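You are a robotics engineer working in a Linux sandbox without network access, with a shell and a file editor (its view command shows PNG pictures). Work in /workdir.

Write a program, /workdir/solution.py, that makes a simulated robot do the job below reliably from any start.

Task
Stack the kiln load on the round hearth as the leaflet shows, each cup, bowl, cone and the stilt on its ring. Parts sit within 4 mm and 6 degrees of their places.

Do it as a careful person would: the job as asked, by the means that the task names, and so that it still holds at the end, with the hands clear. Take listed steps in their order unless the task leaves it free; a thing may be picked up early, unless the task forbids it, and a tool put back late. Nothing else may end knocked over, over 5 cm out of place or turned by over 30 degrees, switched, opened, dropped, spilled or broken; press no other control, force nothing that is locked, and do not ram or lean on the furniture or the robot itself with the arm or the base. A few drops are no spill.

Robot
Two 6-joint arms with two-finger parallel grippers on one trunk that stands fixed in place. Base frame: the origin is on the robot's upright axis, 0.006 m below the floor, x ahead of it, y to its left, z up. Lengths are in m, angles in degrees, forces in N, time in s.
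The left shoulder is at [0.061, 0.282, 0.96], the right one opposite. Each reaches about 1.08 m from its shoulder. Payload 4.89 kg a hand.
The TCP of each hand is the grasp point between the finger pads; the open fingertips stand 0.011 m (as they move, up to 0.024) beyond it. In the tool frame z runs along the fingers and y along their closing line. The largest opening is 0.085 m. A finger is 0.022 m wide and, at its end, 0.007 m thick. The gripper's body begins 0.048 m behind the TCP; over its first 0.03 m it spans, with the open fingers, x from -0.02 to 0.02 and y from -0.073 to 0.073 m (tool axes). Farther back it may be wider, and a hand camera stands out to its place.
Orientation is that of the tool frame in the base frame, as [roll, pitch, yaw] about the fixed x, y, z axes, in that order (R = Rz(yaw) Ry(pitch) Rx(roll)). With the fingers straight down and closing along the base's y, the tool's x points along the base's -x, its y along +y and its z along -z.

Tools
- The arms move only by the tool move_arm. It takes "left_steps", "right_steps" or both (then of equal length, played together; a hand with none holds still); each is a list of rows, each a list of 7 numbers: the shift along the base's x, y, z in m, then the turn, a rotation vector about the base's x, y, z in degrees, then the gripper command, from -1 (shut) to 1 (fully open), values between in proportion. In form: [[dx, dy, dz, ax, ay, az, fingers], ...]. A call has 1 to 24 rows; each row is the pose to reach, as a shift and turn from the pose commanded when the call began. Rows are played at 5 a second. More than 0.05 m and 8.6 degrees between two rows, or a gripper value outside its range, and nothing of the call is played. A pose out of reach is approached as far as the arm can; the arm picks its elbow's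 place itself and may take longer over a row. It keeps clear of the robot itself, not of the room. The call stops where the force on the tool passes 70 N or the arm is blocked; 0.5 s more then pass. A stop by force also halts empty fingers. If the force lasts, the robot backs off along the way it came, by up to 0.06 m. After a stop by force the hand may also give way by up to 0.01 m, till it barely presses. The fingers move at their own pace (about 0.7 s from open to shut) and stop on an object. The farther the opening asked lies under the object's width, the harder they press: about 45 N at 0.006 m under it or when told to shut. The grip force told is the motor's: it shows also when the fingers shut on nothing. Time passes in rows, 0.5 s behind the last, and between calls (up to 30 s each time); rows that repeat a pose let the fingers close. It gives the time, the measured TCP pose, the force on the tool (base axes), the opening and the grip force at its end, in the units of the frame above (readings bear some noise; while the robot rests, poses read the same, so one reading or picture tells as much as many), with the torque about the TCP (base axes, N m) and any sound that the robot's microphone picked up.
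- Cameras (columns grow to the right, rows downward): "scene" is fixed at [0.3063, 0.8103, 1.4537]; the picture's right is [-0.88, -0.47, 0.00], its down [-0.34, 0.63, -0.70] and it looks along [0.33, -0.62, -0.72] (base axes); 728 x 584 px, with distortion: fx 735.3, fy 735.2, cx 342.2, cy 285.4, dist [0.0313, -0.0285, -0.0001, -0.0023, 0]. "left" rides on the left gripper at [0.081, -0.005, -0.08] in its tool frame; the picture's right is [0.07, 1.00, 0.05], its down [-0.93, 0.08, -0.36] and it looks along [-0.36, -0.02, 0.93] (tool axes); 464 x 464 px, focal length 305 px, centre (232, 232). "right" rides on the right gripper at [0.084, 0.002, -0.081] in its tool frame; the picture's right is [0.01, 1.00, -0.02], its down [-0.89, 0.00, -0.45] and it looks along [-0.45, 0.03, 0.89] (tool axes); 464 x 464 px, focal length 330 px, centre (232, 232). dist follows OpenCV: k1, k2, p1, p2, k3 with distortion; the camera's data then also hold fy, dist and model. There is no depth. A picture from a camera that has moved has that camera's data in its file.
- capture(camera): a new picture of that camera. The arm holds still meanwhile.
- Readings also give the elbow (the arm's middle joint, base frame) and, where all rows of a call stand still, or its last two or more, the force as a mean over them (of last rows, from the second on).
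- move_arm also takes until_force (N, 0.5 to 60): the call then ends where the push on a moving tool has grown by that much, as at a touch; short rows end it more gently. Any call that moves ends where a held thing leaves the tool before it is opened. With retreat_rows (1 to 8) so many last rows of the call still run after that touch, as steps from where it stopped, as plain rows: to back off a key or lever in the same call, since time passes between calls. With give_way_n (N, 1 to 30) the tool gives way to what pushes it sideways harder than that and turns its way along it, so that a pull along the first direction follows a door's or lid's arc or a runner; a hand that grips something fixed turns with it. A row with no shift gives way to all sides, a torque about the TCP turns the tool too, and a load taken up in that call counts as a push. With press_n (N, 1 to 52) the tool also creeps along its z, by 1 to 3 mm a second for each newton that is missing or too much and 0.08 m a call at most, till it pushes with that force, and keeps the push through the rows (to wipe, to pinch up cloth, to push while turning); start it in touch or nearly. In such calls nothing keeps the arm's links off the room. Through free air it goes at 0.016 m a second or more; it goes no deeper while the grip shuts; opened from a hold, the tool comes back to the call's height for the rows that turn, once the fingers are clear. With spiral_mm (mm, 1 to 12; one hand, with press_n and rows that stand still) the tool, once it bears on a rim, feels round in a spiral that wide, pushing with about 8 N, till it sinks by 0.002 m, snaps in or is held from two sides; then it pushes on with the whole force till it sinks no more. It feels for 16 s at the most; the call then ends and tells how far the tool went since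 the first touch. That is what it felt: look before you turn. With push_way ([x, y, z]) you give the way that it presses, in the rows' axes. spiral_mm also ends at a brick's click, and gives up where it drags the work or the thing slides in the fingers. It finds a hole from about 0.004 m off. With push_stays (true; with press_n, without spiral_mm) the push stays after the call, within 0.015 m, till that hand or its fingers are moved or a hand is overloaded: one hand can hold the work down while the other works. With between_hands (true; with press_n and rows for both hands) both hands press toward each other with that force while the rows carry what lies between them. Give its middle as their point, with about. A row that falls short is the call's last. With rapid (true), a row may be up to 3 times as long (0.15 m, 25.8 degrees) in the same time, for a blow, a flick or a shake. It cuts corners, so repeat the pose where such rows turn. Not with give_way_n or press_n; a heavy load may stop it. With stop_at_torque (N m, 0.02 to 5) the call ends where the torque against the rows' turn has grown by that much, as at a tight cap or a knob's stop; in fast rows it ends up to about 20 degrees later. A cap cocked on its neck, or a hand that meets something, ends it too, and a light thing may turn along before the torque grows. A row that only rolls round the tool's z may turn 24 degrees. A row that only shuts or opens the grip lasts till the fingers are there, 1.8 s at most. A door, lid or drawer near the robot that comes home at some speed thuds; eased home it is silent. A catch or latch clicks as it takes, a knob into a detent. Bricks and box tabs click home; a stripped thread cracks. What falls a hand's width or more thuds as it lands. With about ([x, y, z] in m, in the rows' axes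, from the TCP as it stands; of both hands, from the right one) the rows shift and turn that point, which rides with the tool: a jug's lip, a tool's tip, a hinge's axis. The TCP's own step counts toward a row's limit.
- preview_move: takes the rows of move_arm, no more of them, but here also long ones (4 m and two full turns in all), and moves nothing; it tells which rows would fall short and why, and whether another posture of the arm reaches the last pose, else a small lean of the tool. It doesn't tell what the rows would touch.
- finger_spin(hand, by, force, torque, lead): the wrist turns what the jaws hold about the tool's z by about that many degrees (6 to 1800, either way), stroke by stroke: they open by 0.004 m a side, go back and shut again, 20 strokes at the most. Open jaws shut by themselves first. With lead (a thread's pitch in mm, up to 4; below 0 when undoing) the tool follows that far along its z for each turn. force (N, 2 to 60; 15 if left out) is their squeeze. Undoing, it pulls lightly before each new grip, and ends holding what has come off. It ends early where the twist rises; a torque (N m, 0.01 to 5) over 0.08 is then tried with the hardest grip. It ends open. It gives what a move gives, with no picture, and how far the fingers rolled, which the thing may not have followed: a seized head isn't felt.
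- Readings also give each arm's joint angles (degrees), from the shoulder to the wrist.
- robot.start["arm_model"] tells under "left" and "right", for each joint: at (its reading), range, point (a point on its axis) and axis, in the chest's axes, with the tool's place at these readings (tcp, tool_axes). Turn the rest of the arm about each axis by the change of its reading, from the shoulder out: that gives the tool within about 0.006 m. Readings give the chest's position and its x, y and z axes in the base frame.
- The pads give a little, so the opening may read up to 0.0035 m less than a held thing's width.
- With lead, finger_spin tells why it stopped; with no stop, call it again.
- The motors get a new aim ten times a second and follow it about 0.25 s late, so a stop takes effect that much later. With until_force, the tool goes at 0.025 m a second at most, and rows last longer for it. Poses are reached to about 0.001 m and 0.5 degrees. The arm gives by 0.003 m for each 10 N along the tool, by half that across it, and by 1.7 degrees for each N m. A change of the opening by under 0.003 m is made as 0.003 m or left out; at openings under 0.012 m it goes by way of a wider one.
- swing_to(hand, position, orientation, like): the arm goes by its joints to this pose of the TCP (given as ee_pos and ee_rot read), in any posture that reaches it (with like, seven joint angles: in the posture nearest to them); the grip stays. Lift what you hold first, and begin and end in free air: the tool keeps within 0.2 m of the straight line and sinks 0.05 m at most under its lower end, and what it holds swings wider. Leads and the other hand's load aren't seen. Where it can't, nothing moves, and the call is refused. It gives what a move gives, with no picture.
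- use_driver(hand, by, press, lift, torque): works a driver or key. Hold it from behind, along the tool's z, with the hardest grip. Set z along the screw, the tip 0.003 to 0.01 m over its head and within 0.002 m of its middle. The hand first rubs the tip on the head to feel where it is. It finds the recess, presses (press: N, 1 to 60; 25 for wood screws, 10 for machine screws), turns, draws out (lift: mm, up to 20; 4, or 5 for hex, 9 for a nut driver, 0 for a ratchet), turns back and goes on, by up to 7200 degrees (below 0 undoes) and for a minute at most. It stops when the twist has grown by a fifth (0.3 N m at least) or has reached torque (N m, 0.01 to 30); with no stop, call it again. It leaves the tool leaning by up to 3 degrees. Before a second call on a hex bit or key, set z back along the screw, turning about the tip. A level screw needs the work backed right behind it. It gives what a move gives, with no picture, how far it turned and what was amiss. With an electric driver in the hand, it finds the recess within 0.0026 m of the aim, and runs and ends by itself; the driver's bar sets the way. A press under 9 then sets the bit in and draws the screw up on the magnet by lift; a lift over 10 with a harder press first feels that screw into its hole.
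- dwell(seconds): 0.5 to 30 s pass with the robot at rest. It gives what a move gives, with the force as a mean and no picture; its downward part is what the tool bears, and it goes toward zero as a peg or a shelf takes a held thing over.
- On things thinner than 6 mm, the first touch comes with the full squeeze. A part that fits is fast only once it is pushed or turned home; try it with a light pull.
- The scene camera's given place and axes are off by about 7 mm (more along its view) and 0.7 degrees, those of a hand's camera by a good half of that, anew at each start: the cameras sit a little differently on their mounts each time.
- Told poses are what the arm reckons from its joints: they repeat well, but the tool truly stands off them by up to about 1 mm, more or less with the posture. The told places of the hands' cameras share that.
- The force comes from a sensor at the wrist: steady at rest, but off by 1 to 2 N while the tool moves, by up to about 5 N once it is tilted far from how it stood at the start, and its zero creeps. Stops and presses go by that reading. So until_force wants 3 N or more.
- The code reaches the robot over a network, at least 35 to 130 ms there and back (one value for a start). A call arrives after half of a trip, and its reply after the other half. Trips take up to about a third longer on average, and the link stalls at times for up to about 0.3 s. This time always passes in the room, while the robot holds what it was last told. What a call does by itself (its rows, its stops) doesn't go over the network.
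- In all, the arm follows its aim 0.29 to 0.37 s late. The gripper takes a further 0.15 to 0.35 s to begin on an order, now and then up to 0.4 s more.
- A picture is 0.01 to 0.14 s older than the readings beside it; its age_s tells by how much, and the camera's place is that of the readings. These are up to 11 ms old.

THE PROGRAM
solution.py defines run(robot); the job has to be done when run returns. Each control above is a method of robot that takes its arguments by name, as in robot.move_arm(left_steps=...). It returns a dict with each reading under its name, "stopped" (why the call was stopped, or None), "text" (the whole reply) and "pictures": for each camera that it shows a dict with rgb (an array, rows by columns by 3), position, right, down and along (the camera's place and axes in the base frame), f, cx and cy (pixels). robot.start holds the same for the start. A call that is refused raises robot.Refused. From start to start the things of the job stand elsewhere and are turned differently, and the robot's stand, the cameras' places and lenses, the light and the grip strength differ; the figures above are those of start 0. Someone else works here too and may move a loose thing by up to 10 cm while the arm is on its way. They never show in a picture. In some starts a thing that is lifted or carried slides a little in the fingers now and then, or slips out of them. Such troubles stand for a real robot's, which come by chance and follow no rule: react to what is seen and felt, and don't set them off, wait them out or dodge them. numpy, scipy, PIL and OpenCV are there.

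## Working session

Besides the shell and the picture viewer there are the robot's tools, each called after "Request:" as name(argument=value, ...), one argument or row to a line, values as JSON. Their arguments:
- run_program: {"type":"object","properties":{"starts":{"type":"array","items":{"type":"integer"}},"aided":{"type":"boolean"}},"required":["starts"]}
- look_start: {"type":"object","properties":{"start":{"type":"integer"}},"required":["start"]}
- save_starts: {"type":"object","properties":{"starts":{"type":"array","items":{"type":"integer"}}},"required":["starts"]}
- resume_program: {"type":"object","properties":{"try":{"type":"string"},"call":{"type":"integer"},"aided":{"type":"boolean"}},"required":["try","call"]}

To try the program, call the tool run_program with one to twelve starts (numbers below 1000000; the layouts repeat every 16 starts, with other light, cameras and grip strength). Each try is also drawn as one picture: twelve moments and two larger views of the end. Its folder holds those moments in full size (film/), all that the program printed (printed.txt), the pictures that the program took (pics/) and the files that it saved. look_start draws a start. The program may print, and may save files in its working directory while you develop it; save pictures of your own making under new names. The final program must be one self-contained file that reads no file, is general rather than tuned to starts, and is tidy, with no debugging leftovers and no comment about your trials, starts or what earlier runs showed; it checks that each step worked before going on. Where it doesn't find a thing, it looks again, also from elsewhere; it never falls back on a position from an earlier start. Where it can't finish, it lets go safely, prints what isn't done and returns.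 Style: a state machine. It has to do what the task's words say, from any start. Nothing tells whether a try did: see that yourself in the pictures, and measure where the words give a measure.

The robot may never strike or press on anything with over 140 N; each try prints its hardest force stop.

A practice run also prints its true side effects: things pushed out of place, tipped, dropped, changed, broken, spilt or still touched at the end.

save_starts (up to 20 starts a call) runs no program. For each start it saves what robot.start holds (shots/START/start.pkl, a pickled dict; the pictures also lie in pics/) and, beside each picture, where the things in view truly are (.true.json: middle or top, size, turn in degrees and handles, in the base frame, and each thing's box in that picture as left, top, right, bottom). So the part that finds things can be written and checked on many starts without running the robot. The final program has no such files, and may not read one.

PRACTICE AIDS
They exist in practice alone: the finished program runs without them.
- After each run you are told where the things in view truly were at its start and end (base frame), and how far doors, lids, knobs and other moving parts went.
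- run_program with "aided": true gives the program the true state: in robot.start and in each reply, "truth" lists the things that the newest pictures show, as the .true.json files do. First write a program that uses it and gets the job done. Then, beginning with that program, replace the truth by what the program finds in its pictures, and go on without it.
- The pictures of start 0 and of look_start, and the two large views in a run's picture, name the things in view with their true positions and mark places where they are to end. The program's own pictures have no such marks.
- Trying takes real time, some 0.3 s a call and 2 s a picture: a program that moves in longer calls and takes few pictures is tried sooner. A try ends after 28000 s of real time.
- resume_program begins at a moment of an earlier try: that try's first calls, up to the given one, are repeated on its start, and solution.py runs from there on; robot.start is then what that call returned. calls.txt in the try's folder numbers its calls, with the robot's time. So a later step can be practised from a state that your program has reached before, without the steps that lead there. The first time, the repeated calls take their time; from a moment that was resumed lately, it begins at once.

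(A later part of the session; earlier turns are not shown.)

Request:
run_program(
  starts=[9,10,11,12,13,14,15,8,16,17,18,19],
  aided=true,
)

```text
start 9: the program ran to its end; ended at 1031 s after 427 calls; force stops 0; side effects: none; picture: runs/012_start9/film.png
truly, at the start (base frame, m): witness cone middle [0.636, 0.307, 0.667], turned 82.0 degrees; raw-glazed cup middle [0.71, 0.131, 0.672], turned 112.0 degrees; tall kiln prop middle [0.727, -0.091, 0.686], turned -61.0 degrees; raw-glazed cup middle [0.751, 0.059, 0.672], turned -150.0 degrees; tall kiln prop middle [0.623, 0.223, 0.686], turned 137.0 degrees; raw-glazed cup middle [0.646, 0.384, 0.672], turned 113.0 degrees; tall kiln prop middle [0.785, -0.103, 0.686], turned 57.0 degrees; kiln shelf middle [0.877, 0.358, 0.684], turned -106.0 degrees; witness cone middle [0.758, -0.035, 0.667], turned 176.0 degrees; raw-glazed bowl middle [0.705, 0.328, 0.662], turned -148.0 degrees; short kiln prop middle [0.859, -0.232, 0.68], turned -88.0 degrees; raw-glazed bowl middle [0.745, -0.171, 0.662], turned 101.0 degrees; short kiln prop middle [0.627, 0.437, 0.68], turned 89.0 degrees; raw-glazed bowl middle [0.776, -0.243, 0.662], turned -29.0 degrees; short kiln prop middle [0.813, -0.134, 0.68], turned -50.0 degrees; kiln shelf middle [0.966, -0.139, 0.684], turned -51.0 degrees
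truly, at the end (base frame, m): raw-glazed cup middle [0.95, 0.105, 0.698], turned 105.0 degrees; raw-glazed cup middle [0.866, 0.14, 0.698], turned 62.0 degrees; tall kiln prop middle [0.892, 0.084, 0.712], turned 35.0 degrees; kiln shelf middle [0.916, 0.146, 0.797], turned -82.0 degrees; short kiln prop middle [0.892, 0.083, 0.776], turned -95.0 degrees; raw-glazed bowl middle [0.95, 0.104, 0.758], turned 109.0 degrees; short kiln prop middle [0.984, 0.156, 0.776], turned 67.0 degrees; raw-glazed bowl middle [0.864, 0.138, 0.758], turned -7.0 degrees; short kiln prop middle [0.874, 0.199, 0.776], turned 33.0 degrees; kiln shelf middle [0.917, 0.146, 0.739], turned -82.0 degrees; kiln stilt middle [0.915, 0.142, 0.808], turned 159.0 degrees; raw-glazed pot middle [0.915, 0.146, 0.834], turned 50.0 degrees; mould foot middle [0.586, 0.683, 0.661], turned -66.0 degrees
The kiln load is stacked.
calls 427 pics 107 real 972 s

start 10: the program ran to its end; ended at 374 s after 155 calls; force stops 0; side effects: none; picture: runs/012_start10/film.png
truly, at the start (base frame, m): witness cone middle [0.755, -0.146, 0.664], turned 43.0 degrees; raw-glazed cup middle [0.754, -0.044, 0.67], turned -133.0 degrees; tall kiln prop middle [0.829, -0.207, 0.685], turned 103.0 degrees; raw-glazed cup middle [0.768, 0.198, 0.67], turned 140.0 degrees; tall kiln prop middle [0.914, 0.409, 0.685], turned 146.0 degrees; raw-glazed cup middle [0.735, -0.322, 0.67], turned 146.0 degrees; tall kiln prop middle [0.925, -0.416, 0.685], turned -58.0 degrees; kiln shelf middle [0.972, 0.189, 0.682], turned -98.0 degrees; witness cone middle [0.768, 0.019, 0.664], turned -63.0 degrees; raw-glazed bowl middle [0.71, 0.227, 0.66], turned 173.0 degrees; short kiln prop middle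 [0.739, 0.307, 0.678], turned -31.0 degrees; raw-glazed bowl middle [0.803, -0.289, 0.66], turned 180.0 degrees; short kiln prop middle [0.782, 0.288, 0.678], turned -87.0 degrees; raw-glazed bowl middle [0.845, -0.388, 0.66], turned -171.0 degrees; short kiln prop middle [0.8, -0.358, 0.678], turned -99.0 degrees; kiln shelf middle [0.964, -0.279, 0.682], turned -52.0 degrees
truly, at the end (base frame, m): witness cone middle [0.755, -0.146, 0.664], turned 43.0 degrees; raw-glazed cup middle [0.786, -0.039, 0.662], turned 28.0 degrees; tall kiln prop middle [0.829, -0.207, 0.685], turned 103.0 degrees; raw-glazed cup middle [0.881, 0.01, 0.697], turned 122.0 degrees; tall kiln prop middle [0.914, 0.409, 0.685], turned 146.0 degrees; raw-glazed cup middle [0.949, -0.036, 0.697], turned 158.0 degrees; tall kiln prop middle [0.925, -0.416, 0.685], turned -58.0 degrees; kiln shelf middle [0.972, 0.189, 0.682], turned -98.0 degrees; witness cone middle [0.901, -0.033, 0.692], turned -35.0 degrees; raw-glazed bowl middle [0.71, 0.227, 0.66], turned 173.0 degrees; short kiln prop middle [0.739, 0.307, 0.678], turned -31.0 degrees; raw-glazed bowl middle [0.803, -0.289, 0.66], turned 180.0 degrees; short kiln prop middle [0.782, 0.288, 0.678], turned -87.0 degrees; raw-glazed bowl middle [0.845, -0.388, 0.66], turned -171.0 degrees; short kiln prop middle [0.8, -0.358, 0.678], turned -99.0 degrees; kiln shelf middle [0.964, -0.279, 0.682], turned -52.0 degrees
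SET_DOWN: the cup meets something above its place
GRASP: stopped in row 6 (right hand): the held thing left the tool
Not done: 1 x cup over the hearth, 3 x tall prop over the hearth, 1 x shelf over the hearth, 1 x cone over the lower shelf, 3 x bowl over the lower shelf, 3 x short prop over the lower shelf, 1 x shelf over the lower shelf, 1 x stilt over the upper shelf, 1 x pot over the upper shelf
calls 155 pics 50 real 446 s

start 11: the program ran to its end; ended at 1144 s after 439 calls; force stops 0; side effects: none; picture: runs/012_start11/film.png
truly, at the start (base frame, m): witness cone middle [0.726, 0.183, 0.77], turned 63.0 degrees; raw-glazed cup middle [0.716, -0.142, 0.776], turned -140.0 degrees; tall kiln prop middle [0.703, -0.259, 0.793], turned 138.0 degrees; raw-glazed cup middle [0.728, -0.205, 0.776], turned -108.0 degrees; tall kiln prop middle [0.681, -0.006, 0.793], turned -86.0 degrees; raw-glazed cup middle [0.662, -0.303, 0.776], turned 173.0 degrees; tall kiln prop middle [0.827, 0.287, 0.793], turned -122.0 degrees; kiln shelf middle [0.97, 0.164, 0.79], turned -122.0 degrees; witness cone middle [0.73, -0.002, 0.77], turned -62.0 degrees; raw-glazed bowl middle [0.637, -0.213, 0.765], turned 0.0 degrees; short kiln prop middle [0.799, 0.051, 0.786], turned -54.0 degrees; raw-glazed bowl middle [0.643, -0.058, 0.765], turned -159.0 degrees; short kiln prop middle [0.786, 0.151, 0.786], turned -62.0 degrees; raw-glazed bowl middle [0.707, -0.458, 0.765], turned 175.0 degrees; short kiln prop middle [0.609, -0.387, 0.786], turned 90.0 degrees; kiln shelf middle [0.907, -0.36, 0.79], turned -57.0 degrees
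truly, at the end (base frame, m): raw-glazed cup middle [0.982, -0.153, 0.807], turned -88.0 degrees; raw-glazed cup middle [0.879, -0.129, 0.807], turned -107.0 degrees; tall kiln prop middle [0.92, -0.187, 0.824], turned -100.0 degrees; raw-glazed cup middle [0.953, -0.051, 0.807], turned -169.0 degrees; tall kiln prop middle [0.882, -0.057, 0.824], turned -165.0 degrees; kiln shelf middle [0.939, -0.111, 0.922], turned 166.0 degrees; raw-glazed bowl middle [0.879, -0.128, 0.877], turned 2.0 degrees; short kiln prop middle [1.014, -0.089, 0.898], turned -68.0 degrees; raw-glazed bowl middle [0.983, -0.153, 0.877], turned -173.0 degrees; short kiln prop middle [0.882, -0.057, 0.898], turned -60.0 degrees; raw-glazed bowl middle [0.953, -0.051, 0.877], turned -153.0 degrees; short kiln prop middle [0.921, -0.187, 0.898], turned 109.0 degrees; kiln shelf middle [0.939, -0.111, 0.855], turned -74.0 degrees; kiln stilt middle [0.936, -0.107, 0.935], turned 46.0 degrees; raw-glazed pot middle [0.938, -0.11, 0.965], turned 69.0 degrees
The kiln load is stacked.
calls 439 pics 121 real 1195 s

start 12: the program ran to its end; ended at 905 s after 387 calls; force stops 0; side effects: none; picture: runs/012_start12/film.png
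truly, at the start (base frame, m): witness cone middle [0.724, -0.514, 0.743], turned -130.0 degrees; raw-glazed cup middle [0.722, -0.339, 0.749], turned 146.0 degrees; tall kiln prop middle [0.73, -0.604, 0.766], turned -45.0 degrees; raw-glazed cup middle [0.675, -0.382, 0.749], turned 77.0 degrees; tall kiln prop middle [0.813, -0.031, 0.766], turned -41.0 degrees; raw-glazed cup middle [0.763, -0.261, 0.749], turned 69.0 degrees; tall kiln prop middle [0.763, 0.017, 0.766], turned 97.0 degrees; kiln shelf middle [1.018, -0.021, 0.762], turned -117.0 degrees; witness cone middle [0.655, -0.65, 0.743], turned -177.0 degrees; raw-glazed bowl middle [0.844, 0.089, 0.738], turned -85.0 degrees; short kiln prop middle [0.74, -0.441, 0.759], turned -175.0 degrees; raw-glazed bowl middle [0.861, 0.187, 0.738], turned 15.0 degrees; short kiln prop middle [0.793, 0.136, 0.759], turned -16.0 degrees; raw-glazed bowl middle [0.659, -0.572, 0.738], turned 91.0 degrees; short kiln prop middle [0.783, -0.177, 0.759], turned -71.0 degrees; kiln shelf middle [0.887, -0.555, 0.762], turned -70.0 degrees
truly, at the end (base frame, m): raw-glazed cup middle [0.967, -0.282, 0.78], turned 96.0 degrees; tall kiln prop middle [0.911, -0.239, 0.797], turned -70.0 degrees; raw-glazed cup middle [0.864, -0.29, 0.78], turned 57.0 degrees; kiln shelf middle [0.918, -0.315, 0.896], turned -116.0 degrees; short kiln prop middle [0.986, -0.35, 0.872], turned -170.0 degrees; raw-glazed bowl middle [0.863, -0.29, 0.851], turned -11.0 degrees; short kiln prop middle [0.911, -0.239, 0.872], turned -42.0 degrees; raw-glazed bowl middle [0.967, -0.283, 0.851], turned 124.0 degrees; short kiln prop middle [0.854, -0.359, 0.872], turned -82.0 degrees; kiln shelf middle [0.917, -0.316, 0.828], turned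 -116.0 degrees; kiln stilt middle [0.918, -0.311, 0.91], turned 4.0 degrees; raw-glazed pot middle [0.918, -0.315, 0.94], turned -41.0 degrees
The kiln load is stacked.
calls 387 pics 98 real 882 s

start 13: the program ran to its end; ended at 1071 s after 424 calls; force stops 0; side effects: none; picture: runs/012_start13/film.png
truly, at the start (base frame, m): witness cone middle [0.735, 0.113, 0.802], turned -89.0 degrees; raw-glazed cup middle [0.645, 0.12, 0.808], turned -94.0 degrees; tall kiln prop middle [0.657, 0.197, 0.825], turned 106.0 degrees; raw-glazed cup middle [0.805, 0.417, 0.808], turned -24.0 degrees; tall kiln prop middle [0.718, -0.254, 0.825], turned -5.0 degrees; raw-glazed cup middle [0.71, -0.162, 0.808], turned 21.0 degrees; tall kiln prop middle [0.757, 0.392, 0.825], turned -156.0 degrees; kiln shelf middle [0.92, 0.268, 0.822], turned -127.0 degrees; witness cone middle [0.655, -0.14, 0.802], turned 151.0 degrees; raw-glazed bowl middle [0.67, -0.335, 0.796], turned -65.0 degrees; short kiln prop middle [0.766, -0.322, 0.817], turned 180.0 degrees; raw-glazed bowl middle [0.643, -0.07, 0.796], turned -41.0 degrees; short kiln prop middle [0.656, 0.31, 0.817], turned 95.0 degrees; raw-glazed bowl middle [0.741, -0.406, 0.796], turned 172.0 degrees; short kiln prop middle [0.721, 0.239, 0.817], turned 102.0 degrees; kiln shelf middle [0.943, -0.276, 0.822], turned -75.0 degrees
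truly, at the end (base frame, m): raw-glazed cup middle [0.944, -0.028, 0.839], turned -119.0 degrees; raw-glazed cup middle [0.856, 0.015, 0.839], turned 23.0 degrees; tall kiln prop middle [0.818, -0.037, 0.856], turned 14.0 degrees; tall kiln prop middle [0.919, 0.032, 0.856], turned 179.0 degrees; kiln shelf middle [0.89, -0.032, 0.955], turned -146.0 degrees; short kiln prop middle [0.929, -0.09, 0.931], turned -161.0 degrees; raw-glazed bowl middle [0.944, -0.028, 0.91], turned -36.0 degrees; short kiln prop middle [0.919, 0.031, 0.931], turned 84.0 degrees; raw-glazed bowl middle [0.858, 0.014, 0.91], turned -138.0 degrees; short kiln prop middle [0.818, -0.036, 0.931], turned 83.0 degrees; kiln shelf middle [0.889, -0.031, 0.887], turned -26.0 degrees; kiln stilt middle [0.891, -0.035, 0.968], turned -146.0 degrees; raw-glazed pot middle [0.89, -0.032, 0.998], turned -108.0 degrees; mould collar middle [0.707, 0.516, 0.788], turned -82.0 degrees
GRASP: stopped in row 5 (left hand): the held thing left the tool
The kiln load is stacked.
calls 424 pics 104 real 950 s

start 14: the program ran to its end; ended at 1233 s after 487 calls; force stops 0; side effects: none; picture: runs/012_start14/film.png
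truly, at the start (base frame, m): witness cone middle [0.787, 0.209, 0.753], turned 156.0 degrees; raw-glazed cup middle [0.701, 0.181, 0.758], turned -139.0 degrees; tall kiln prop middle [0.737, 0.235, 0.773], turned -150.0 degrees; raw-glazed cup middle [0.54, -0.031, 0.758], turned 86.0 degrees; tall kiln prop middle [0.856, 0.229, 0.773], turned 178.0 degrees; raw-glazed cup middle [0.453, -0.091, 0.758], turned 120.0 degrees; tall kiln prop middle [0.942, 0.329, 0.773], turned 41.0 degrees; kiln shelf middle [0.908, 0.1, 0.77], turned -173.0 degrees; witness cone middle [0.38, -0.087, 0.753], turned -71.0 degrees; raw-glazed bowl middle [0.579, 0.086, 0.748], turned -109.0 degrees; short kiln prop middle [0.818, 0.337, 0.766], turned 126.0 degrees; raw-glazed bowl middle [0.471, -0.004, 0.748], turned -147.0 degrees; short kiln prop middle [0.805, 0.249, 0.766], turned 103.0 degrees; raw-glazed bowl middle [0.409, -0.136, 0.748], turned 122.0 degrees; short kiln prop middle [0.541, 0.034, 0.766], turned -41.0 degrees; kiln shelf middle [0.618, -0.218, 0.77], turned -130.0 degrees
truly, at the end (base frame, m): raw-glazed cup middle [0.821, -0.055, 0.785], turned -149.0 degrees; raw-glazed cup middle [0.737, -0.015, 0.785], turned 77.0 degrees; tall kiln prop middle [0.797, 0.002, 0.799], turned 15.0 degrees; kiln shelf middle [0.768, -0.06, 0.885], turned -145.0 degrees; raw-glazed bowl middle [0.737, -0.015, 0.846], turned -89.0 degrees; short kiln prop middle [0.797, 0.002, 0.864], turned 99.0 degrees; short kiln prop middle [0.7, -0.066, 0.864], turned 78.0 degrees; raw-glazed bowl middle [0.821, -0.057, 0.846], turned 141.0 degrees; short kiln prop middle [0.807, -0.116, 0.864], turned -50.0 degrees; kiln shelf middle [0.768, -0.06, 0.826], turned -145.0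 degrees; kiln stilt middle [0.763, -0.061, 0.896], turned 95.0 degrees; raw-glazed pot middle [0.768, -0.06, 0.922], turned -146.0 degrees
SET_DOWN: the short prop does not go over its pins
GRASP: stopped in row 10 (left hand): the held thing left the tool
The kiln load is stacked.
calls 487 pics 110 real 1230 s

start 15: the program ran to its end; ended at 1093 s after 426 calls; force stops 0; side effects: none; picture: runs/012_start15/film.png
truly, at the start (base frame, m): witness cone middle [0.646, -0.273, 0.787], turned -171.0 degrees; raw-glazed cup middle [0.679, -0.106, 0.793], turned 32.0 degrees; tall kiln prop middle [0.643, -0.524, 0.809], turned -36.0 degrees; raw-glazed cup middle [0.557, -0.419, 0.793], turned -19.0 degrees; tall kiln prop middle [0.878, 0.251, 0.809], turned -148.0 degrees; raw-glazed cup middle [0.67, 0.049, 0.793], turned 44.0 degrees; tall kiln prop middle [0.666, -0.331, 0.809], turned 70.0 degrees; kiln shelf middle [0.917, 0.064, 0.807], turned -143.0 degrees; witness cone middle [0.709, 0.225, 0.787], turned -80.0 degrees; raw-glazed bowl middle [0.592, -0.185, 0.782], turned 4.0 degrees; short kiln prop middle [0.769, 0.273, 0.802], turned -55.0 degrees; raw-glazed bowl middle [0.6, -0.32, 0.782], turned 167.0 degrees; short kiln prop middle [0.647, -0.432, 0.802], turned -87.0 degrees; raw-glazed bowl middle [0.535, -0.505, 0.782], turned -27.0 degrees; short kiln prop middle [0.736, -0.02, 0.802], turned 138.0 degrees; kiln shelf middle [0.796, -0.467, 0.807], turned -73.0 degrees
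truly, at the end (base frame, m): raw-glazed cup middle [0.782, -0.173, 0.823], turned 29.0 degrees; tall kiln prop middle [0.83, -0.22, 0.84], turned -10.0 degrees; raw-glazed cup middle [0.836, -0.088, 0.823], turned 8.0 degrees; tall kiln prop middle [0.772, -0.107, 0.84], turned -166.0 degrees; tall kiln prop middle [0.899, -0.112, 0.84], turned 82.0 degrees; kiln shelf middle [0.835, -0.147, 0.938], turned 177.0 degrees; short kiln prop middle [0.772, -0.107, 0.914], turned -72.0 degrees; raw-glazed bowl middle [0.784, -0.174, 0.893], turned 179.0 degrees; short kiln prop middle [0.899, -0.113, 0.914], turned -56.0 degrees; raw-glazed bowl middle [0.838, -0.088, 0.893], turned 16.0 degrees; short kiln prop middle [0.83, -0.221, 0.914], turned 120.0 degrees; kiln shelf middle [0.835, -0.146, 0.871], turned -63.0 degrees; kiln stilt middle [0.835, -0.151, 0.951], turned 177.0 degrees; raw-glazed pot middle [0.835, -0.147, 0.981], turned 87.0 degrees
The kiln load is stacked.
calls 426 pics 103 real 1004 s

start 8: the program ran to its end; ended at 980 s after 401 calls; force stops 0; side effects: none; picture: runs/012_start8/film.png
truly, at the start (base frame, m): witness cone middle [0.785, 0.142, 0.736], turned 105.0 degrees; raw-glazed cup middle [0.562, -0.383, 0.741], turned -111.0 degrees; tall kiln prop middle [0.764, -0.008, 0.758], turned -89.0 degrees; raw-glazed cup middle [0.615, -0.271, 0.741], turned -123.0 degrees; tall kiln prop middle [0.872, 0.295, 0.758], turned -17.0 degrees; raw-glazed cup middle [0.622, -0.107, 0.741], turned -88.0 degrees; tall kiln prop middle [0.624, -0.47, 0.758], turned -159.0 degrees; kiln shelf middle [0.909, 0.105, 0.752], turned -136.0 degrees; witness cone middle [0.695, -0.19, 0.736], turned 146.0 degrees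; raw-glazed bowl middle [0.733, 0.252, 0.731], turned 16.0 degrees; short kiln prop middle [0.693, 0.141, 0.751], turned -100.0 degrees; raw-glazed bowl middle [0.566, -0.454, 0.731], turned 167.0 degrees; short kiln prop middle [0.656, -0.335, 0.751], turned -84.0 degrees; raw-glazed bowl middle [0.668, 0.067, 0.731], turned -97.0 degrees; short kiln prop middle [0.757, 0.315, 0.751], turned -92.0 degrees; kiln shelf middle [0.821, -0.413, 0.752], turned -91.0 degrees
truly, at the end (base frame, m): raw-glazed cup middle [0.8, -0.136, 0.771], turned -94.0 degrees; tall kiln prop middle [0.906, -0.195, 0.787], turned -102.0 degrees; raw-glazed cup middle [0.849, -0.215, 0.771], turned -122.0 degrees; tall kiln prop middle [0.789, -0.198, 0.787], turned -61.0 degrees; kiln shelf middle [0.846, -0.163, 0.817], turned -118.0 degrees; witness cone middle [0.847, -0.163, 0.765], turned -118.0 degrees; raw-glazed bowl middle [0.799, -0.137, 0.839], turned -12.0 degrees; short kiln prop middle [0.906, -0.195, 0.859], turned -128.0 degrees; short kiln prop middle [0.844, -0.095, 0.859], turned -67.0 degrees; raw-glazed bowl middle [0.847, -0.216, 0.839], turned -125.0 degrees; short kiln prop middle [0.789, -0.199, 0.859], turned -135.0 degrees; kiln shelf middle [0.846, -0.162, 0.882], turned -118.0 degrees; kiln stilt middle [0.85, -0.164, 0.895], turned -118.0 degrees; raw-glazed pot middle [0.846, -0.163, 0.923], turned -105.0 degrees
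The kiln load is stacked.
calls 401 pics 100 real 917 s

start 16: the program ran to its end; ended at 965 s after 406 calls; force stops 0; side effects: none; picture: runs/012_start16/film.png
truly, at the start (base frame, m): witness cone middle [0.607, 0.021, 0.699], turned -88.0 degrees; raw-glazed cup middle [0.677, 0.284, 0.705], turned -39.0 degrees; tall kiln prop middle [0.708, 0.347, 0.721], turned 93.0 degrees; raw-glazed cup middle [0.767, 0.576, 0.705], turned -150.0 degrees; tall kiln prop middle [0.753, -0.122, 0.721], turned 23.0 degrees; raw-glazed cup middle [0.63, 0.153, 0.705], turned 153.0 degrees; tall kiln prop middle [0.569, 0.337, 0.721], turned 168.0 degrees; kiln shelf middle [0.838, 0.443, 0.717], turned -116.0 degrees; witness cone middle [0.707, 0.2, 0.699], turned 83.0 degrees; raw-glazed bowl middle [0.678, 0.024, 0.694], turned -73.0 degrees; short kiln prop middle [0.588, 0.54, 0.715], turned -66.0 degrees; raw-glazed bowl middle [0.688, -0.076, 0.694], turned 39.0 degrees; short kiln prop middle [0.744, -0.197, 0.715], turned 119.0 degrees; raw-glazed bowl middle [0.67, -0.2, 0.694], turned -136.0 degrees; short kiln prop middle [0.727, -0.246, 0.715], turned -155.0 degrees; kiln shelf middle [0.896, -0.092, 0.717], turned -64.0 degrees
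truly, at the end (base frame, m): tall kiln prop middle [0.806, 0.085, 0.751], turned 71.0 degrees; raw-glazed cup middle [0.81, 0.153, 0.735], turned 173.0 degrees; tall kiln prop middle [0.855, 0.202, 0.751], turned 160.0 degrees; kiln shelf middle [0.865, 0.129, 0.847], turned -113.0 degrees; short kiln prop middle [0.933, 0.101, 0.823], turned -104.0 degrees; raw-glazed bowl middle [0.811, 0.152, 0.803], turned 64.0 degrees; short kiln prop middle [0.856, 0.202, 0.823], turned 174.0 degrees; short kiln prop middle [0.806, 0.085, 0.823], turned -131.0 degrees; kiln shelf middle [0.865, 0.129, 0.781], turned -113.0 degrees; kiln stilt middle [0.865, 0.133, 0.859], turned 7.0 degrees; raw-glazed pot middle [0.866, 0.129, 0.889], turned -109.0 degrees; mould collar middle [0.574, 0.661, 0.687], turned -128.0 degrees
The kiln load is stacked.
calls 406 pics 104 real 934 s

start 17: the program ran to its end; ended at 1001 s after 408 calls; force stops 0; side effects: none; picture: runs/012_start17/film.png
truly, at the start (base frame, m): witness cone middle [1.013, 0.163, 0.783], turned -87.0 degrees; raw-glazed cup middle [0.612, 0.5, 0.79], turned -150.0 degrees; tall kiln prop middle [0.732, -0.377, 0.808], turned 139.0 degrees; raw-glazed cup middle [0.767, 0.525, 0.79], turned 119.0 degrees; tall kiln prop middle [0.616, 0.396, 0.808], turned -162.0 degrees; raw-glazed cup middle [0.811, -0.378, 0.79], turned 173.0 degrees; tall kiln prop middle [0.551, 0.339, 0.808], turned -90.0 degrees; kiln shelf middle [0.829, 0.341, 0.802], turned -96.0 degrees; witness cone middle [0.666, -0.329, 0.783], turned 7.0 degrees; raw-glazed bowl middle [0.587, 0.146, 0.778], turned -62.0 degrees; short kiln prop middle [0.672, -0.384, 0.801], turned 155.0 degrees; raw-glazed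 bowl middle [0.665, 0.064, 0.778], turned 27.0 degrees; short kiln prop middle [0.658, 0.246, 0.801], turned 168.0 degrees; raw-glazed bowl middle [0.654, -0.22, 0.778], turned -90.0 degrees; short kiln prop middle [0.584, 0.228, 0.801], turned -124.0 degrees; kiln shelf middle [0.948, -0.237, 0.802], turned -60.0 degrees
truly, at the end (base frame, m): tall kiln prop middle [0.824, 0.115, 0.842], turned -146.0 degrees; raw-glazed cup middle [0.914, 0.023, 0.824], turned 74.0 degrees; tall kiln prop middle [0.855, -0.007, 0.842], turned 167.0 degrees; raw-glazed cup middle [0.82, 0.049, 0.824], turned -157.0 degrees; kiln shelf middle [0.874, 0.063, 0.95], turned -75.0 degrees; raw-glazed bowl middle [0.819, 0.05, 0.901], turned -62.0 degrees; short kiln prop middle [0.823, 0.115, 0.924], turned -175.0 degrees; short kiln prop middle [0.856, -0.007, 0.924], turned 152.0 degrees; short kiln prop middle [0.944, 0.081, 0.924], turned -124.0 degrees; kiln shelf middle [0.874, 0.064, 0.876], turned -75.0 degrees; kiln stilt middle [0.871, 0.065, 0.964], turned 45.0 degrees; raw-glazed pot middle [0.874, 0.064, 0.997], turned 41.0 degrees; mould foot middle [0.536, 0.72, 0.774], turned -63.0 degrees; mould collar middle [0.628, 0.589, 0.768], turned -87.0 degrees; mould half middle [0.702, 0.755, 0.788], turned -48.0 degrees; nylon spacer middle [0.764, 0.602, 0.765], turned -30.0 degrees
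The kiln load is stacked.
calls 408 pics 100 real 888 s

start 18: the program ran to its end; ended at 373 s after 149 calls; force stops 0; side effects: kiln cup1 was dropped, not set down; picture: runs/012_start18/film.png
truly, at the start (base frame, m): witness cone middle [0.668, -0.237, 0.741], turned -164.0 degrees; raw-glazed cup middle [0.708, 0.242, 0.747], turned 161.0 degrees; tall kiln prop middle [0.758, -0.226, 0.761], turned -168.0 degrees; raw-glazed cup middle [0.797, 0.335, 0.747], turned 176.0 degrees; tall kiln prop middle [0.667, -0.135, 0.761], turned -163.0 degrees; raw-glazed cup middle [0.722, -0.033, 0.747], turned 7.0 degrees; tall kiln prop middle [0.743, -0.386, 0.761], turned 163.0 degrees; kiln shelf middle [0.91, 0.148, 0.759], turned -124.0 degrees; witness cone middle [0.768, 0.284, 0.741], turned 131.0 degrees; raw-glazed bowl middle [0.749, 0.091, 0.737], turned 26.0 degrees; short kiln prop middle [0.675, -0.062, 0.755], turned -26.0 degrees; raw-glazed bowl middle [0.739, -0.16, 0.737], turned -146.0 degrees; short kiln prop middle [0.73, -0.282, 0.755], turned 49.0 degrees; raw-glazed bowl middle [0.663, -0.353, 0.737], turned -73.0 degrees; short kiln prop middle [0.688, 0.086, 0.755], turned -94.0 degrees; kiln shelf middle [0.933, -0.27, 0.759], turned -81.0 degrees
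truly, at the end (base frame, m): witness cone middle [0.923, -0.063, 0.767], turned -120.0 degrees; raw-glazed cup middle [0.965, -0.038, 0.772], turned 146.0 degrees; tall kiln prop middle [0.758, -0.226, 0.761], turned -168.0 degrees; raw-glazed cup middle [0.794, 0.35, 0.74], turned -114.0 degrees; tall kiln prop middle [0.667, -0.135, 0.761], turned -163.0 degrees; raw-glazed cup middle [0.922, -0.112, 0.772], turned 23.0 degrees; tall kiln prop middle [0.743, -0.386, 0.761], turned 163.0 degrees; kiln shelf middle [0.91, 0.148, 0.759], turned -124.0 degrees; witness cone middle [0.768, 0.284, 0.741], turned 131.0 degrees; raw-glazed bowl middle [0.749, 0.091, 0.737], turned 26.0 degrees; short kiln prop middle [0.675, -0.062, 0.755], turned -26.0 degrees; raw-glazed bowl middle [0.739, -0.16, 0.737], turned -146.0 degrees; short kiln prop middle [0.73, -0.282, 0.755], turned 49.0 degrees; raw-glazed bowl middle [0.663, -0.353, 0.737], turned -73.0 degrees; short kiln prop middle [0.688, 0.086, 0.755], turned -94.0 degrees; kiln shelf middle [0.933, -0.27, 0.759], turned -81.0 degrees
GRASP: stopped in row 8 (left hand): the held thing left the tool
GRASP: stopped in row 7 (left hand): the held thing left the tool
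Not done: 1 x cup over the hearth, 3 x tall prop over the hearth, 1 x shelf over the hearth, 1 x cone over the lower shelf, 3 x bowl over the lower shelf, 3 x short prop over the lower shelf, 1 x shelf over the lower shelf, 1 x stilt over the upper shelf, 1 x pot over the upper shelf
calls 149 pics 50 real 460 s

start 19: the program ran to its end; ended at 1034 s after 425 calls; force stops 0; side effects: none; picture: runs/012_start19/film.png
truly, at the start (base frame, m): witness cone middle [0.787, -0.041, 0.72], turned -131.0 degrees; raw-glazed cup middle [0.65, -0.449, 0.726], turned 68.0 degrees; tall kiln prop middle [0.735, -0.474, 0.742], turned -123.0 degrees; raw-glazed cup middle [0.977, 0.131, 0.726], turned 174.0 degrees; tall kiln prop middle [0.663, -0.355, 0.742], turned 79.0 degrees; raw-glazed cup middle [0.746, 0.116, 0.726], turned 106.0 degrees; tall kiln prop middle [0.739, -0.383, 0.742], turned -119.0 degrees; kiln shelf middle [0.945, -0.021, 0.736], turned -110.0 degrees; witness cone middle [0.821, 0.046, 0.72], turned -103.0 degrees; raw-glazed bowl middle [0.711, -0.082, 0.715], turned 135.0 degrees; short kiln prop middle [0.751, -0.146, 0.735], turned 50.0 degrees; raw-glazed bowl middle [0.747, 0.035, 0.715], turned -9.0 degrees; short kiln prop middle [0.799, -0.556, 0.735], turned -31.0 degrees; raw-glazed bowl middle [0.677, -0.517, 0.715], turned -134.0 degrees; short kiln prop middle [0.807, 0.148, 0.735], turned 161.0 degrees; kiln shelf middle [0.897, -0.454, 0.736], turned -76.0 degrees
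truly, at the end (base frame, m): raw-glazed cup middle [0.826, -0.213, 0.755], turned 143.0 degrees; tall kiln prop middle [0.938, -0.245, 0.771], turned 89.0 degrees; raw-glazed cup middle [0.912, -0.191, 0.755], turned 82.0 degrees; tall kiln prop middle [0.86, -0.164, 0.771], turned -105.0 degrees; kiln shelf middle [0.875, -0.227, 0.801], turned -107.0 degrees; raw-glazed bowl middle [0.826, -0.213, 0.823], turned 118.0 degrees; short kiln prop middle [0.938, -0.246, 0.843], turned 33.0 degrees; short kiln prop middle [0.859, -0.163, 0.843], turned -2.0 degrees; raw-glazed bowl middle [0.912, -0.193, 0.823], turned -105.0 degrees; short kiln prop middle [0.828, -0.273, 0.843], turned 70.0 degrees; kiln shelf middle [0.875, -0.228, 0.866], turned -107.0 degrees; kiln stilt middle [0.871, -0.231, 0.878], turned 134.0 degrees; raw-glazed pot middle [0.875, -0.228, 0.907], turned -80.0 degrees
The kiln load is stacked.
calls 425 pics 107 real 986 s
```

```bash
cd /workdir; python3 dev/summ.py 012 | cut -c1-300; awk '$1>255' runs/012_start10/log.txt | cut -c1-220 | grep -v "newcomers\|listcomp" | head -70
```

```text
== /workdir/runs/012_start10 11 rows
 168.1 cup L25 c0.1 r app.83
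 205.2 !RECOVER c che.82
 221.6 cup L25 c0.3 r app.85 !stopped in row 6 (right hand): the held thing left the tool; the commanded pose is now the measured one
 244.8 !RECOVER c
 246.3 !SEARCH cu !FOUND cup [786.3,-38.4,662.1] t88
 328.8 !SEARCH
 341.6 !SEARCH
== /workdir/runs/012_start11 22 rows
 102.6 world [939.4,-111.1,778.8] yaw 16.5 [118.9,103.2,747.8] missing {'stilt': 1} !
 102.6 !SEARCH !FOUND stilt [895.0,-269.2,755.8] t176
 390.9 cup L25 c0.1 r app1 !low6.5 che.98 OK 0.3mm 0.0deg
 668.0 stilt L27 c2.0 !tilt176 r PARK app- low0.6 che.80 !LOST stilt [671.4,-347.1,755.8]
 719.3 !SEARCH st !FOUND stilt [670.7,-349.2,755.9] t0
== /workdir/runs/012_start12 19 rows
== /workdir/runs/012_start13 22 rows
 757.2 short prop L25 c0.6 l app.97 !stopped in row 5 (left hand): the held thing left the tool; the commanded pose is now the measured one
 791.6 !RECOVER s
 792.9 !SEARCH sh !FOUND short prop [728.4,229.1,817.3] t0
== /workdir/runs/012_start14 25 rows
 825.3 short prop L25 c0.5 l app.86 !low5.5 !low5.6 !low5.5 !low5.5 !low5.6 !low5.4 !low5.5 !low5.4 !low5.4 !low6.0 !low13.6
 931.9 !RECOVER s !low8.4 che.89
1109.1 stilt L35 c1.3 l app- !heard: thud !stopped in row 10 (left hand): the held thing left the tool; the commanded pose is now the measured one
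1136.3 !RECOVER s
1137.9 !SEARCH st !FOUND stilt [578.9,70.2,740.3] t0
== /workdir/runs/012_start15 20 rows
== /workdir/runs/012_start16 21 rows
 521.5 bowl L25 c0.1 l app.03 !LOST bowl [688.2,-76.2,694.4]
 531.0 !SEARCH bo !FOUND bowl [756.8,-118.7,694.4] t0
 762.5 short prop L25 c0.4 r app.91 !low3.9 che.83 OK 0.3mm 0.0deg
== /workdir/runs/012_start17 19 rows
== /workdir/runs/012_start18 12 rows
  96.3 pot L45 c3.2 l PARK app.86 !stopped in row 8 (left hand): the held thing left the tool; the commanded pose is now the measured one
 150.2 !RECOVER p
 151.8 !SEARCH po !FOUND pot [993.0,84.3,745.9] t110
 302.9 cup L25 c0.1 l app.98 !stopped in row 7 (left hand): the held thing left the tool; the commanded pose is now the measured one
 332.4 !RECOVER c
 334.0 !SEARCH cu !FOUND cup [794.4,350.2,741.8] t90
 344.9 !SEARCH
 356.6 !SEARCH
== /workdir/runs/012_start19 22 rows
 101.8 pot L25 c2.3 r PARK app.00 !LOST pot [1026.9,-246.3,719.8]
 154.7 !SEARCH po !FOUND pot [1031.8,-162.3,719.8] t0
== /workdir/runs/012_start8 19 rows
== /workdir/runs/012_start9 22 rows
 505.4 cone L0 c2.4 l app.00 !LOST cone [635.8,306.9,666.6]
 529.3 !SEARCH co !FOUND cone [649.3,384.9,666.6] t0
 259.6       #111 move_arm r 10  [730.0,-322.8,771.3] F [-1.3, 0.6, 1.1] w 0.0852 0.0
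 259.6     pic 38 #112
 261.6       #113 move_arm r 4  [730.1,-322.7,771.4] F [-0.9, 0.8, 0.5] w 0.0492 0.0
 264.3       #114 move_arm r 6 8 [731.0,-322.8,728.5] F [-0.8, 0.5, 0.7] w 0.0492 0.0
 264.3     pic 39 #115
 264.3     look_for approach cup [735.4,-321.8,643.1] q0.84 d[0.2,0.3,0.0] yaw0.0
 267.4       #116 move_arm r 11 6 [731.1,-322.8,692.1] F [-1.0, 0.3, 1.0] w 0.0492 0.1
 267.4 GRASP cup right slot
 269.1       #117 move_arm r 2  [731.1,-322.8,692.1] F [-1.6, 0.5, 1.0] w 0.0364 31.8
 274.0       #118 move_arm r 21  [945.0,-38.2,795.5] F [-1.2, 0.1, 0.0] w 0.0364 31.5
 274.0 SET_DOWN cup right slot
 274.0     pic 40 #119
 274.0     fit drift hearth q1.00 [-0.4,-0.4,0.0] [0. 0. 0.]
 275.6       #120 move_arm r 4  [944.3,-39.1,795.3] F [-0.7, 0.7, 0.3] w 0.0364 31.8
 279.0       #121 move_arm r 8 7 [943.9,-38.5,734.9] F [-0.7, 0.3, 0.1] w 0.0364 31.6
 283.9       #122 move_arm r 24 4 [945.5,-38.8,719.4] F [-1.2, 0.5, 1.3] w 0.0364 31.9
 283.9    >> stopped in row 21 (right hand): the force on the tool changed by as much as was asked; the commanded pose now lies on the row's line, as far along as the tool got
 283.9     lowered -1.2
 285.4       #123 move_arm r 2  [944.7,-38.0,719.6] F [-0.8, 0.1, 0.6] w 0.0472 0.0
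 285.4 CHECK cup right slot
 287.3       #124 move_arm r 6  [944.6,-38.2,770.7] F [-0.3, 0.6, 0.2] w 0.0472 0.1
 289.4       #125 move_arm r 4  [944.7,-38.2,771.8] F [-0.4, 0.1, 0.2] w 0.0852 0.0
 289.4     pic 41 #126
 289.4     look_for check cup [948.6,-36.4,671.6] q0.94 d[1.2,-0.2,0.0] yaw0.0
 289.4     fit drift hearth q1.00 [-0.3,-0.4,0.0] [0. 0. 0.]
 289.4 CHOOSE 
 289.4   accept cup over the hearth True 1.2mm 0.0deg [950.2,-36.2,671.6]
 289.4   plan cup [768.5,198.4,643.1] tilt 0 -> [879.8,9.8,671.6] lean 25 25 cost 0.0
 289.4 APPROACH cup left slot
 295.9       #127 move_arm r 24  [470.4,-640.2,1080.1] F [-0.9, 0.8, 0.8] w 0.0852 0.0
 300.3       #128 move_arm l 18  [763.9,201.0,771.4] F [0.7, 0.0, 0.2] w 0.0848 0.2
 300.3     pic 42 #129
 302.2       #130 move_arm l 4  [763.6,200.6,771.5] F [0.8, -0.2, -0.1] w 0.05 0.1
 305.0       #131 move_arm l 6 8 [763.8,200.1,728.2] F [1.0, -0.3, 0.2] w 0.05 0.0
 305.0     pic 43 #132
 305.0     look_for approach cup [768.2,197.9,643.1] q0.73 d[0.4,0.0,0.0] yaw0.0
 308.2       #133 move_arm l 12 6 [764.8,200.5,692.4] F [0.5, 0.0, 0.6] w 0.05 0.1
 308.2 GRASP cup left slot
 309.7       #134 move_arm l 2  [764.8,200.5,692.5] F [0.7, 0.0, 0.5] w 0.0364 31.9
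 313.4       #135 move_arm l 15  [875.9,13.3,795.6] F [0.9, -0.3, -0.5] w 0.0364 32.0
 313.4 SET_DOWN cup left slot
 313.4     pic 44 #136
 313.4     fit drift hearth q1.00 [-0.2,0.0,0.0] [0. 0. 0.]
 315.0       #137 move_arm l 4  [877.3,13.9,795.8] F [1.3, -0.1, -0.7] w 0.0364 32.0
 318.5       #138 move_arm l 8 7 [876.4,13.3,735.3] F [0.6, -0.4, -0.2] w 0.0364 32.1
 323.2       #139 move_arm l 24 4 [877.5,13.7,719.6] F [0.8, 0.1, 1.2] w 0.0364 31.8
 323.2    >> stopped in row 21 (left hand): the force on the tool changed by as much as was asked; the commanded pose now lies on the row's line, as far along as the tool got
 323.2     lowered -1.3
 324.8       #140 move_arm l 2  [877.5,13.7,719.6] F [0.7, -0.3, 0.5] w 0.0472 0.1
 324.8 CHECK cup left slot
 326.7       #141 move_arm l 6  [877.3,13.8,771.4] F [1.2, -0.7, -0.3] w 0.0472 0.1
 328.8       #142 move_arm l 4  [877.3,13.8,771.3] F [0.9, -0.5, -0.3] w 0.0852 0.1
 328.8     pic 45 #143
 328.8     look_for check cup [879.6,9.9,671.6] q0.83 d[1.2,0.3,0.0] yaw0.0
 328.8     fit drift hearth q1.00 [-0.1,0.0,0.0] [0. 0. 0.]
 328.8 CHOOSE 
 328.8   accept cup over the hearth True 1.1mm 0.0deg [880.8,10.1,671.6]
 328.8 SEARCH 
 334.8       #144 move_arm l 24  [470.3,640.4,1079.9] F [0.4, -0.7, -0.3] w 0.0852 0.1
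 339.7       #145 move_arm r 21  [820.3,-70.5,844.6] F [0.1, 0.4, 0.6] w 0.0852 0.1
 339.7     pic 46 #146
 341.6       #147 move_arm r 5  [724.0,-88.7,844.0] F [-0.2, 0.4, 0.1] w 0.0852 0.0
 341.6     pic 47 #148
 341.6 CHOOSE 
 341.6 SEARCH 
 350.4       #149 move_arm r 19  [469.4,-640.4,1080.3] F [-0.3, 1.1, 0.7] w 0.0852 0.1
 355.3       #150 move_arm l 21  [797.1,31.9,842.9] F [0.5, -0.1, 0.0] w 0.0852 0.1
 355.3     pic 48 #151
 360.3       #152 move_arm l 21  [470.3,639.8,1080.3] F [0.5, -0.9, 0.0] w 0.0852 0.0
 364.9       #153 move_arm r 19  [746.0,-122.4,844.0] F [-0.3, 0.7, 0.5] w 0.0852 0.1
```

```bash
cd /workdir && grep -n -A16 "^.......GRASP cup" runs/012_start18/log.txt | cut -d- -f2- | cut -c1-200 | grep -v "newcomers\|listcomp" | tail -56; tail -12 runs/012_start18/log.txt | cut -c1-200
```

```text
147: 250.9 GRASP cup right slot
 253.1       #99 move_arm r 2  [704.2,235.6,767.0] F [-0.6, -0.1, -0.1] w 0.0376 42.1
 258.0       #100 move_arm r 21  [960.1,-43.0,863.1] F [-0.9, 0.3, -1.4] w 0.0376 41.3
 258.0 SET_DOWN cup right slot
 258.0     pic 36 #101
 258.0     fit drift hearth q1.00 [-0.3,-0.7,0.0] [0. 0. 0.]
 259.5       #102 move_arm r 4  [959.2,-42.9,862.7] F [-0.8, 0.1, -1.3] w 0.0376 41.9
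 262.7       #103 move_arm r 7 7 [959.1,-44.6,807.2] F [-0.8, -0.1, -0.4] w 0.0376 42.2
 267.1       #104 move_arm r 24 4 [960.1,-43.4,792.9] F [-1.2, -0.2, 1.0] w 0.0376 41.9
 267.1    >> stopped in row 19 (right hand): the force on the tool changed by as much as was asked; the commanded pose now lies on the row's line, as far along as the tool got
 267.1     lowered -0.0
 268.6       #105 move_arm r 2  [960.1,-43.4,792.9] F [-0.9, -0.2, 0.4] w 0.0485 0.0
 268.6 CHECK cup right slot
 270.4       #106 move_arm r 6  [959.8,-43.6,843.3] F [-0.7, 0.0, -0.5] w 0.0485 0.1
 272.4       #107 move_arm r 4  [960.0,-43.9,842.4] F [-0.8, 0.1, -0.2] w 0.0851 0.0
 272.4     pic 37 #108
 272.4     look_for check cup [964.8,-38.6,748.0] q1.00 d[0.4,0.4,0.0] yaw0.0
-
176: 283.5 GRASP cup right slot
 284.9       #115 move_arm r 2  [720.1,-35.3,768.9] F [0.1, 0.2, 0.6] w 0.0369 44.8
 288.6       #116 move_arm r 15  [920.2,-116.0,865.1] F [-0.6, 0.7, -1.1] w 0.0369 45.7
 288.6 SET_DOWN cup right slot
 288.6     pic 40 #117
 288.6     fit drift hearth q1.00 [-0.3,-0.3,0.0] [0. 0. 0.]
 290.1       #118 move_arm r 4  [920.2,-115.9,865.2] F [-0.6, 0.6, -1.1] w 0.0369 45.6
 293.3       #119 move_arm r 7 7 [920.4,-116.8,809.2] F [-0.1, 0.2, -0.9] w 0.0369 44.9
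 297.6       #120 move_arm r 24 4 [920.8,-115.3,795.0] F [-0.2, 0.5, 1.3] w 0.0369 45.1
 297.6    >> stopped in row 19 (right hand): the force on the tool changed by as much as was asked; the commanded pose now lies on the row's line, as far along as the tool got
 297.6     lowered 0.1
 299.0       #121 move_arm r 2  [920.8,-115.3,795.0] F [-0.3, 0.5, 1.0] w 0.0488 0.0
 299.0 CHECK cup right slot
 300.9       #122 move_arm r 6  [920.4,-115.4,842.4] F [-0.4, 0.1, -0.2] w 0.0488 0.1
 302.9       #123 move_arm r 4  [920.4,-115.4,842.4] F [-0.3, 0.1, -0.5] w 0.0851 0.1
 302.9     pic 41 #124
 302.9     look_for check cup [922.0,-113.1,748.0] q0.97 d[0.5,0.4,0.0] yaw0.0
-
207: 328.3 GRASP cup left slot
 330.5       #133 move_arm l 2  [795.2,331.6,768.4] F [-0.9, 1.5, -0.8] w 0.0376 42.1
 332.4       #134 move_arm l 23  [819.7,283.5,864.8] F [-0.3, 1.0, -0.3] w 0.0304 0.0
 332.4    >> stopped in row 7 (left hand): the held thing left the tool; the commanded pose is now the measured one
 332.4 RECOVER cup left slot
 334.0       #135 move_arm l 2  [819.8,283.2,864.8] F [-0.5, 1.0, -0.2] w 0.0464 0.0
 334.0 SEARCH cup left slot
 339.5       #136 move_arm l 24  [820.3,298.3,902.9] F [-0.6, -0.7, -0.5] w 0.0851 0.0
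 342.9       #137 move_arm l 14  [817.5,304.3,920.4] F [-1.6, -1.7, -0.5] w 0.0851 0.0
 342.9     pic 44 #138
 344.9       #139 move_arm l 6  [719.6,289.1,919.8] F [-1.5, -1.6, -0.5] w 0.0851 0.1
 344.9     pic 45 #140
 344.9    >> FOUND cup [794.4,350.2,741.8] t90
 344.9 CHOOSE 
 344.9 SEARCH 
 354.8       #141 move_arm l 6  [766.4,399.4,920.5] F [-1.8, -1.6, -0.8] w 0.0851 0.0
 354.8     pic 46 #142
 356.6       #143 move_arm l 5  [718.2,319.5,920.6] F [-1.6, -2.0, -1.0] w 0.0851 0.2
 356.6     pic 47 #144
 356.6 CHOOSE 
 356.6 SEARCH 
 363.3       #145 move_arm l 5  [724.7,403.3,920.4] F [-1.3, -1.4, -0.2] w 0.0851 0.0
 363.3     pic 48 #146
 365.0       #147 move_arm l 5  [760.0,315.6,919.7] F [-1.7, -0.9, -0.8] w 0.0851 0.1
 365.0     pic 49 #148
 365.0     look_for newcomers stilt [966.0,180.0,763.0] q0.62 d[13.2,4.0,0.0] yaw18.3
 365.0 CHOOSE 
 365.0 FINISH 
 373.1       #149 move_arm l 14  [470.2,640.2,1080.0] F [-1.4, -0.3, -0.5] w 0.0851 0.0
```

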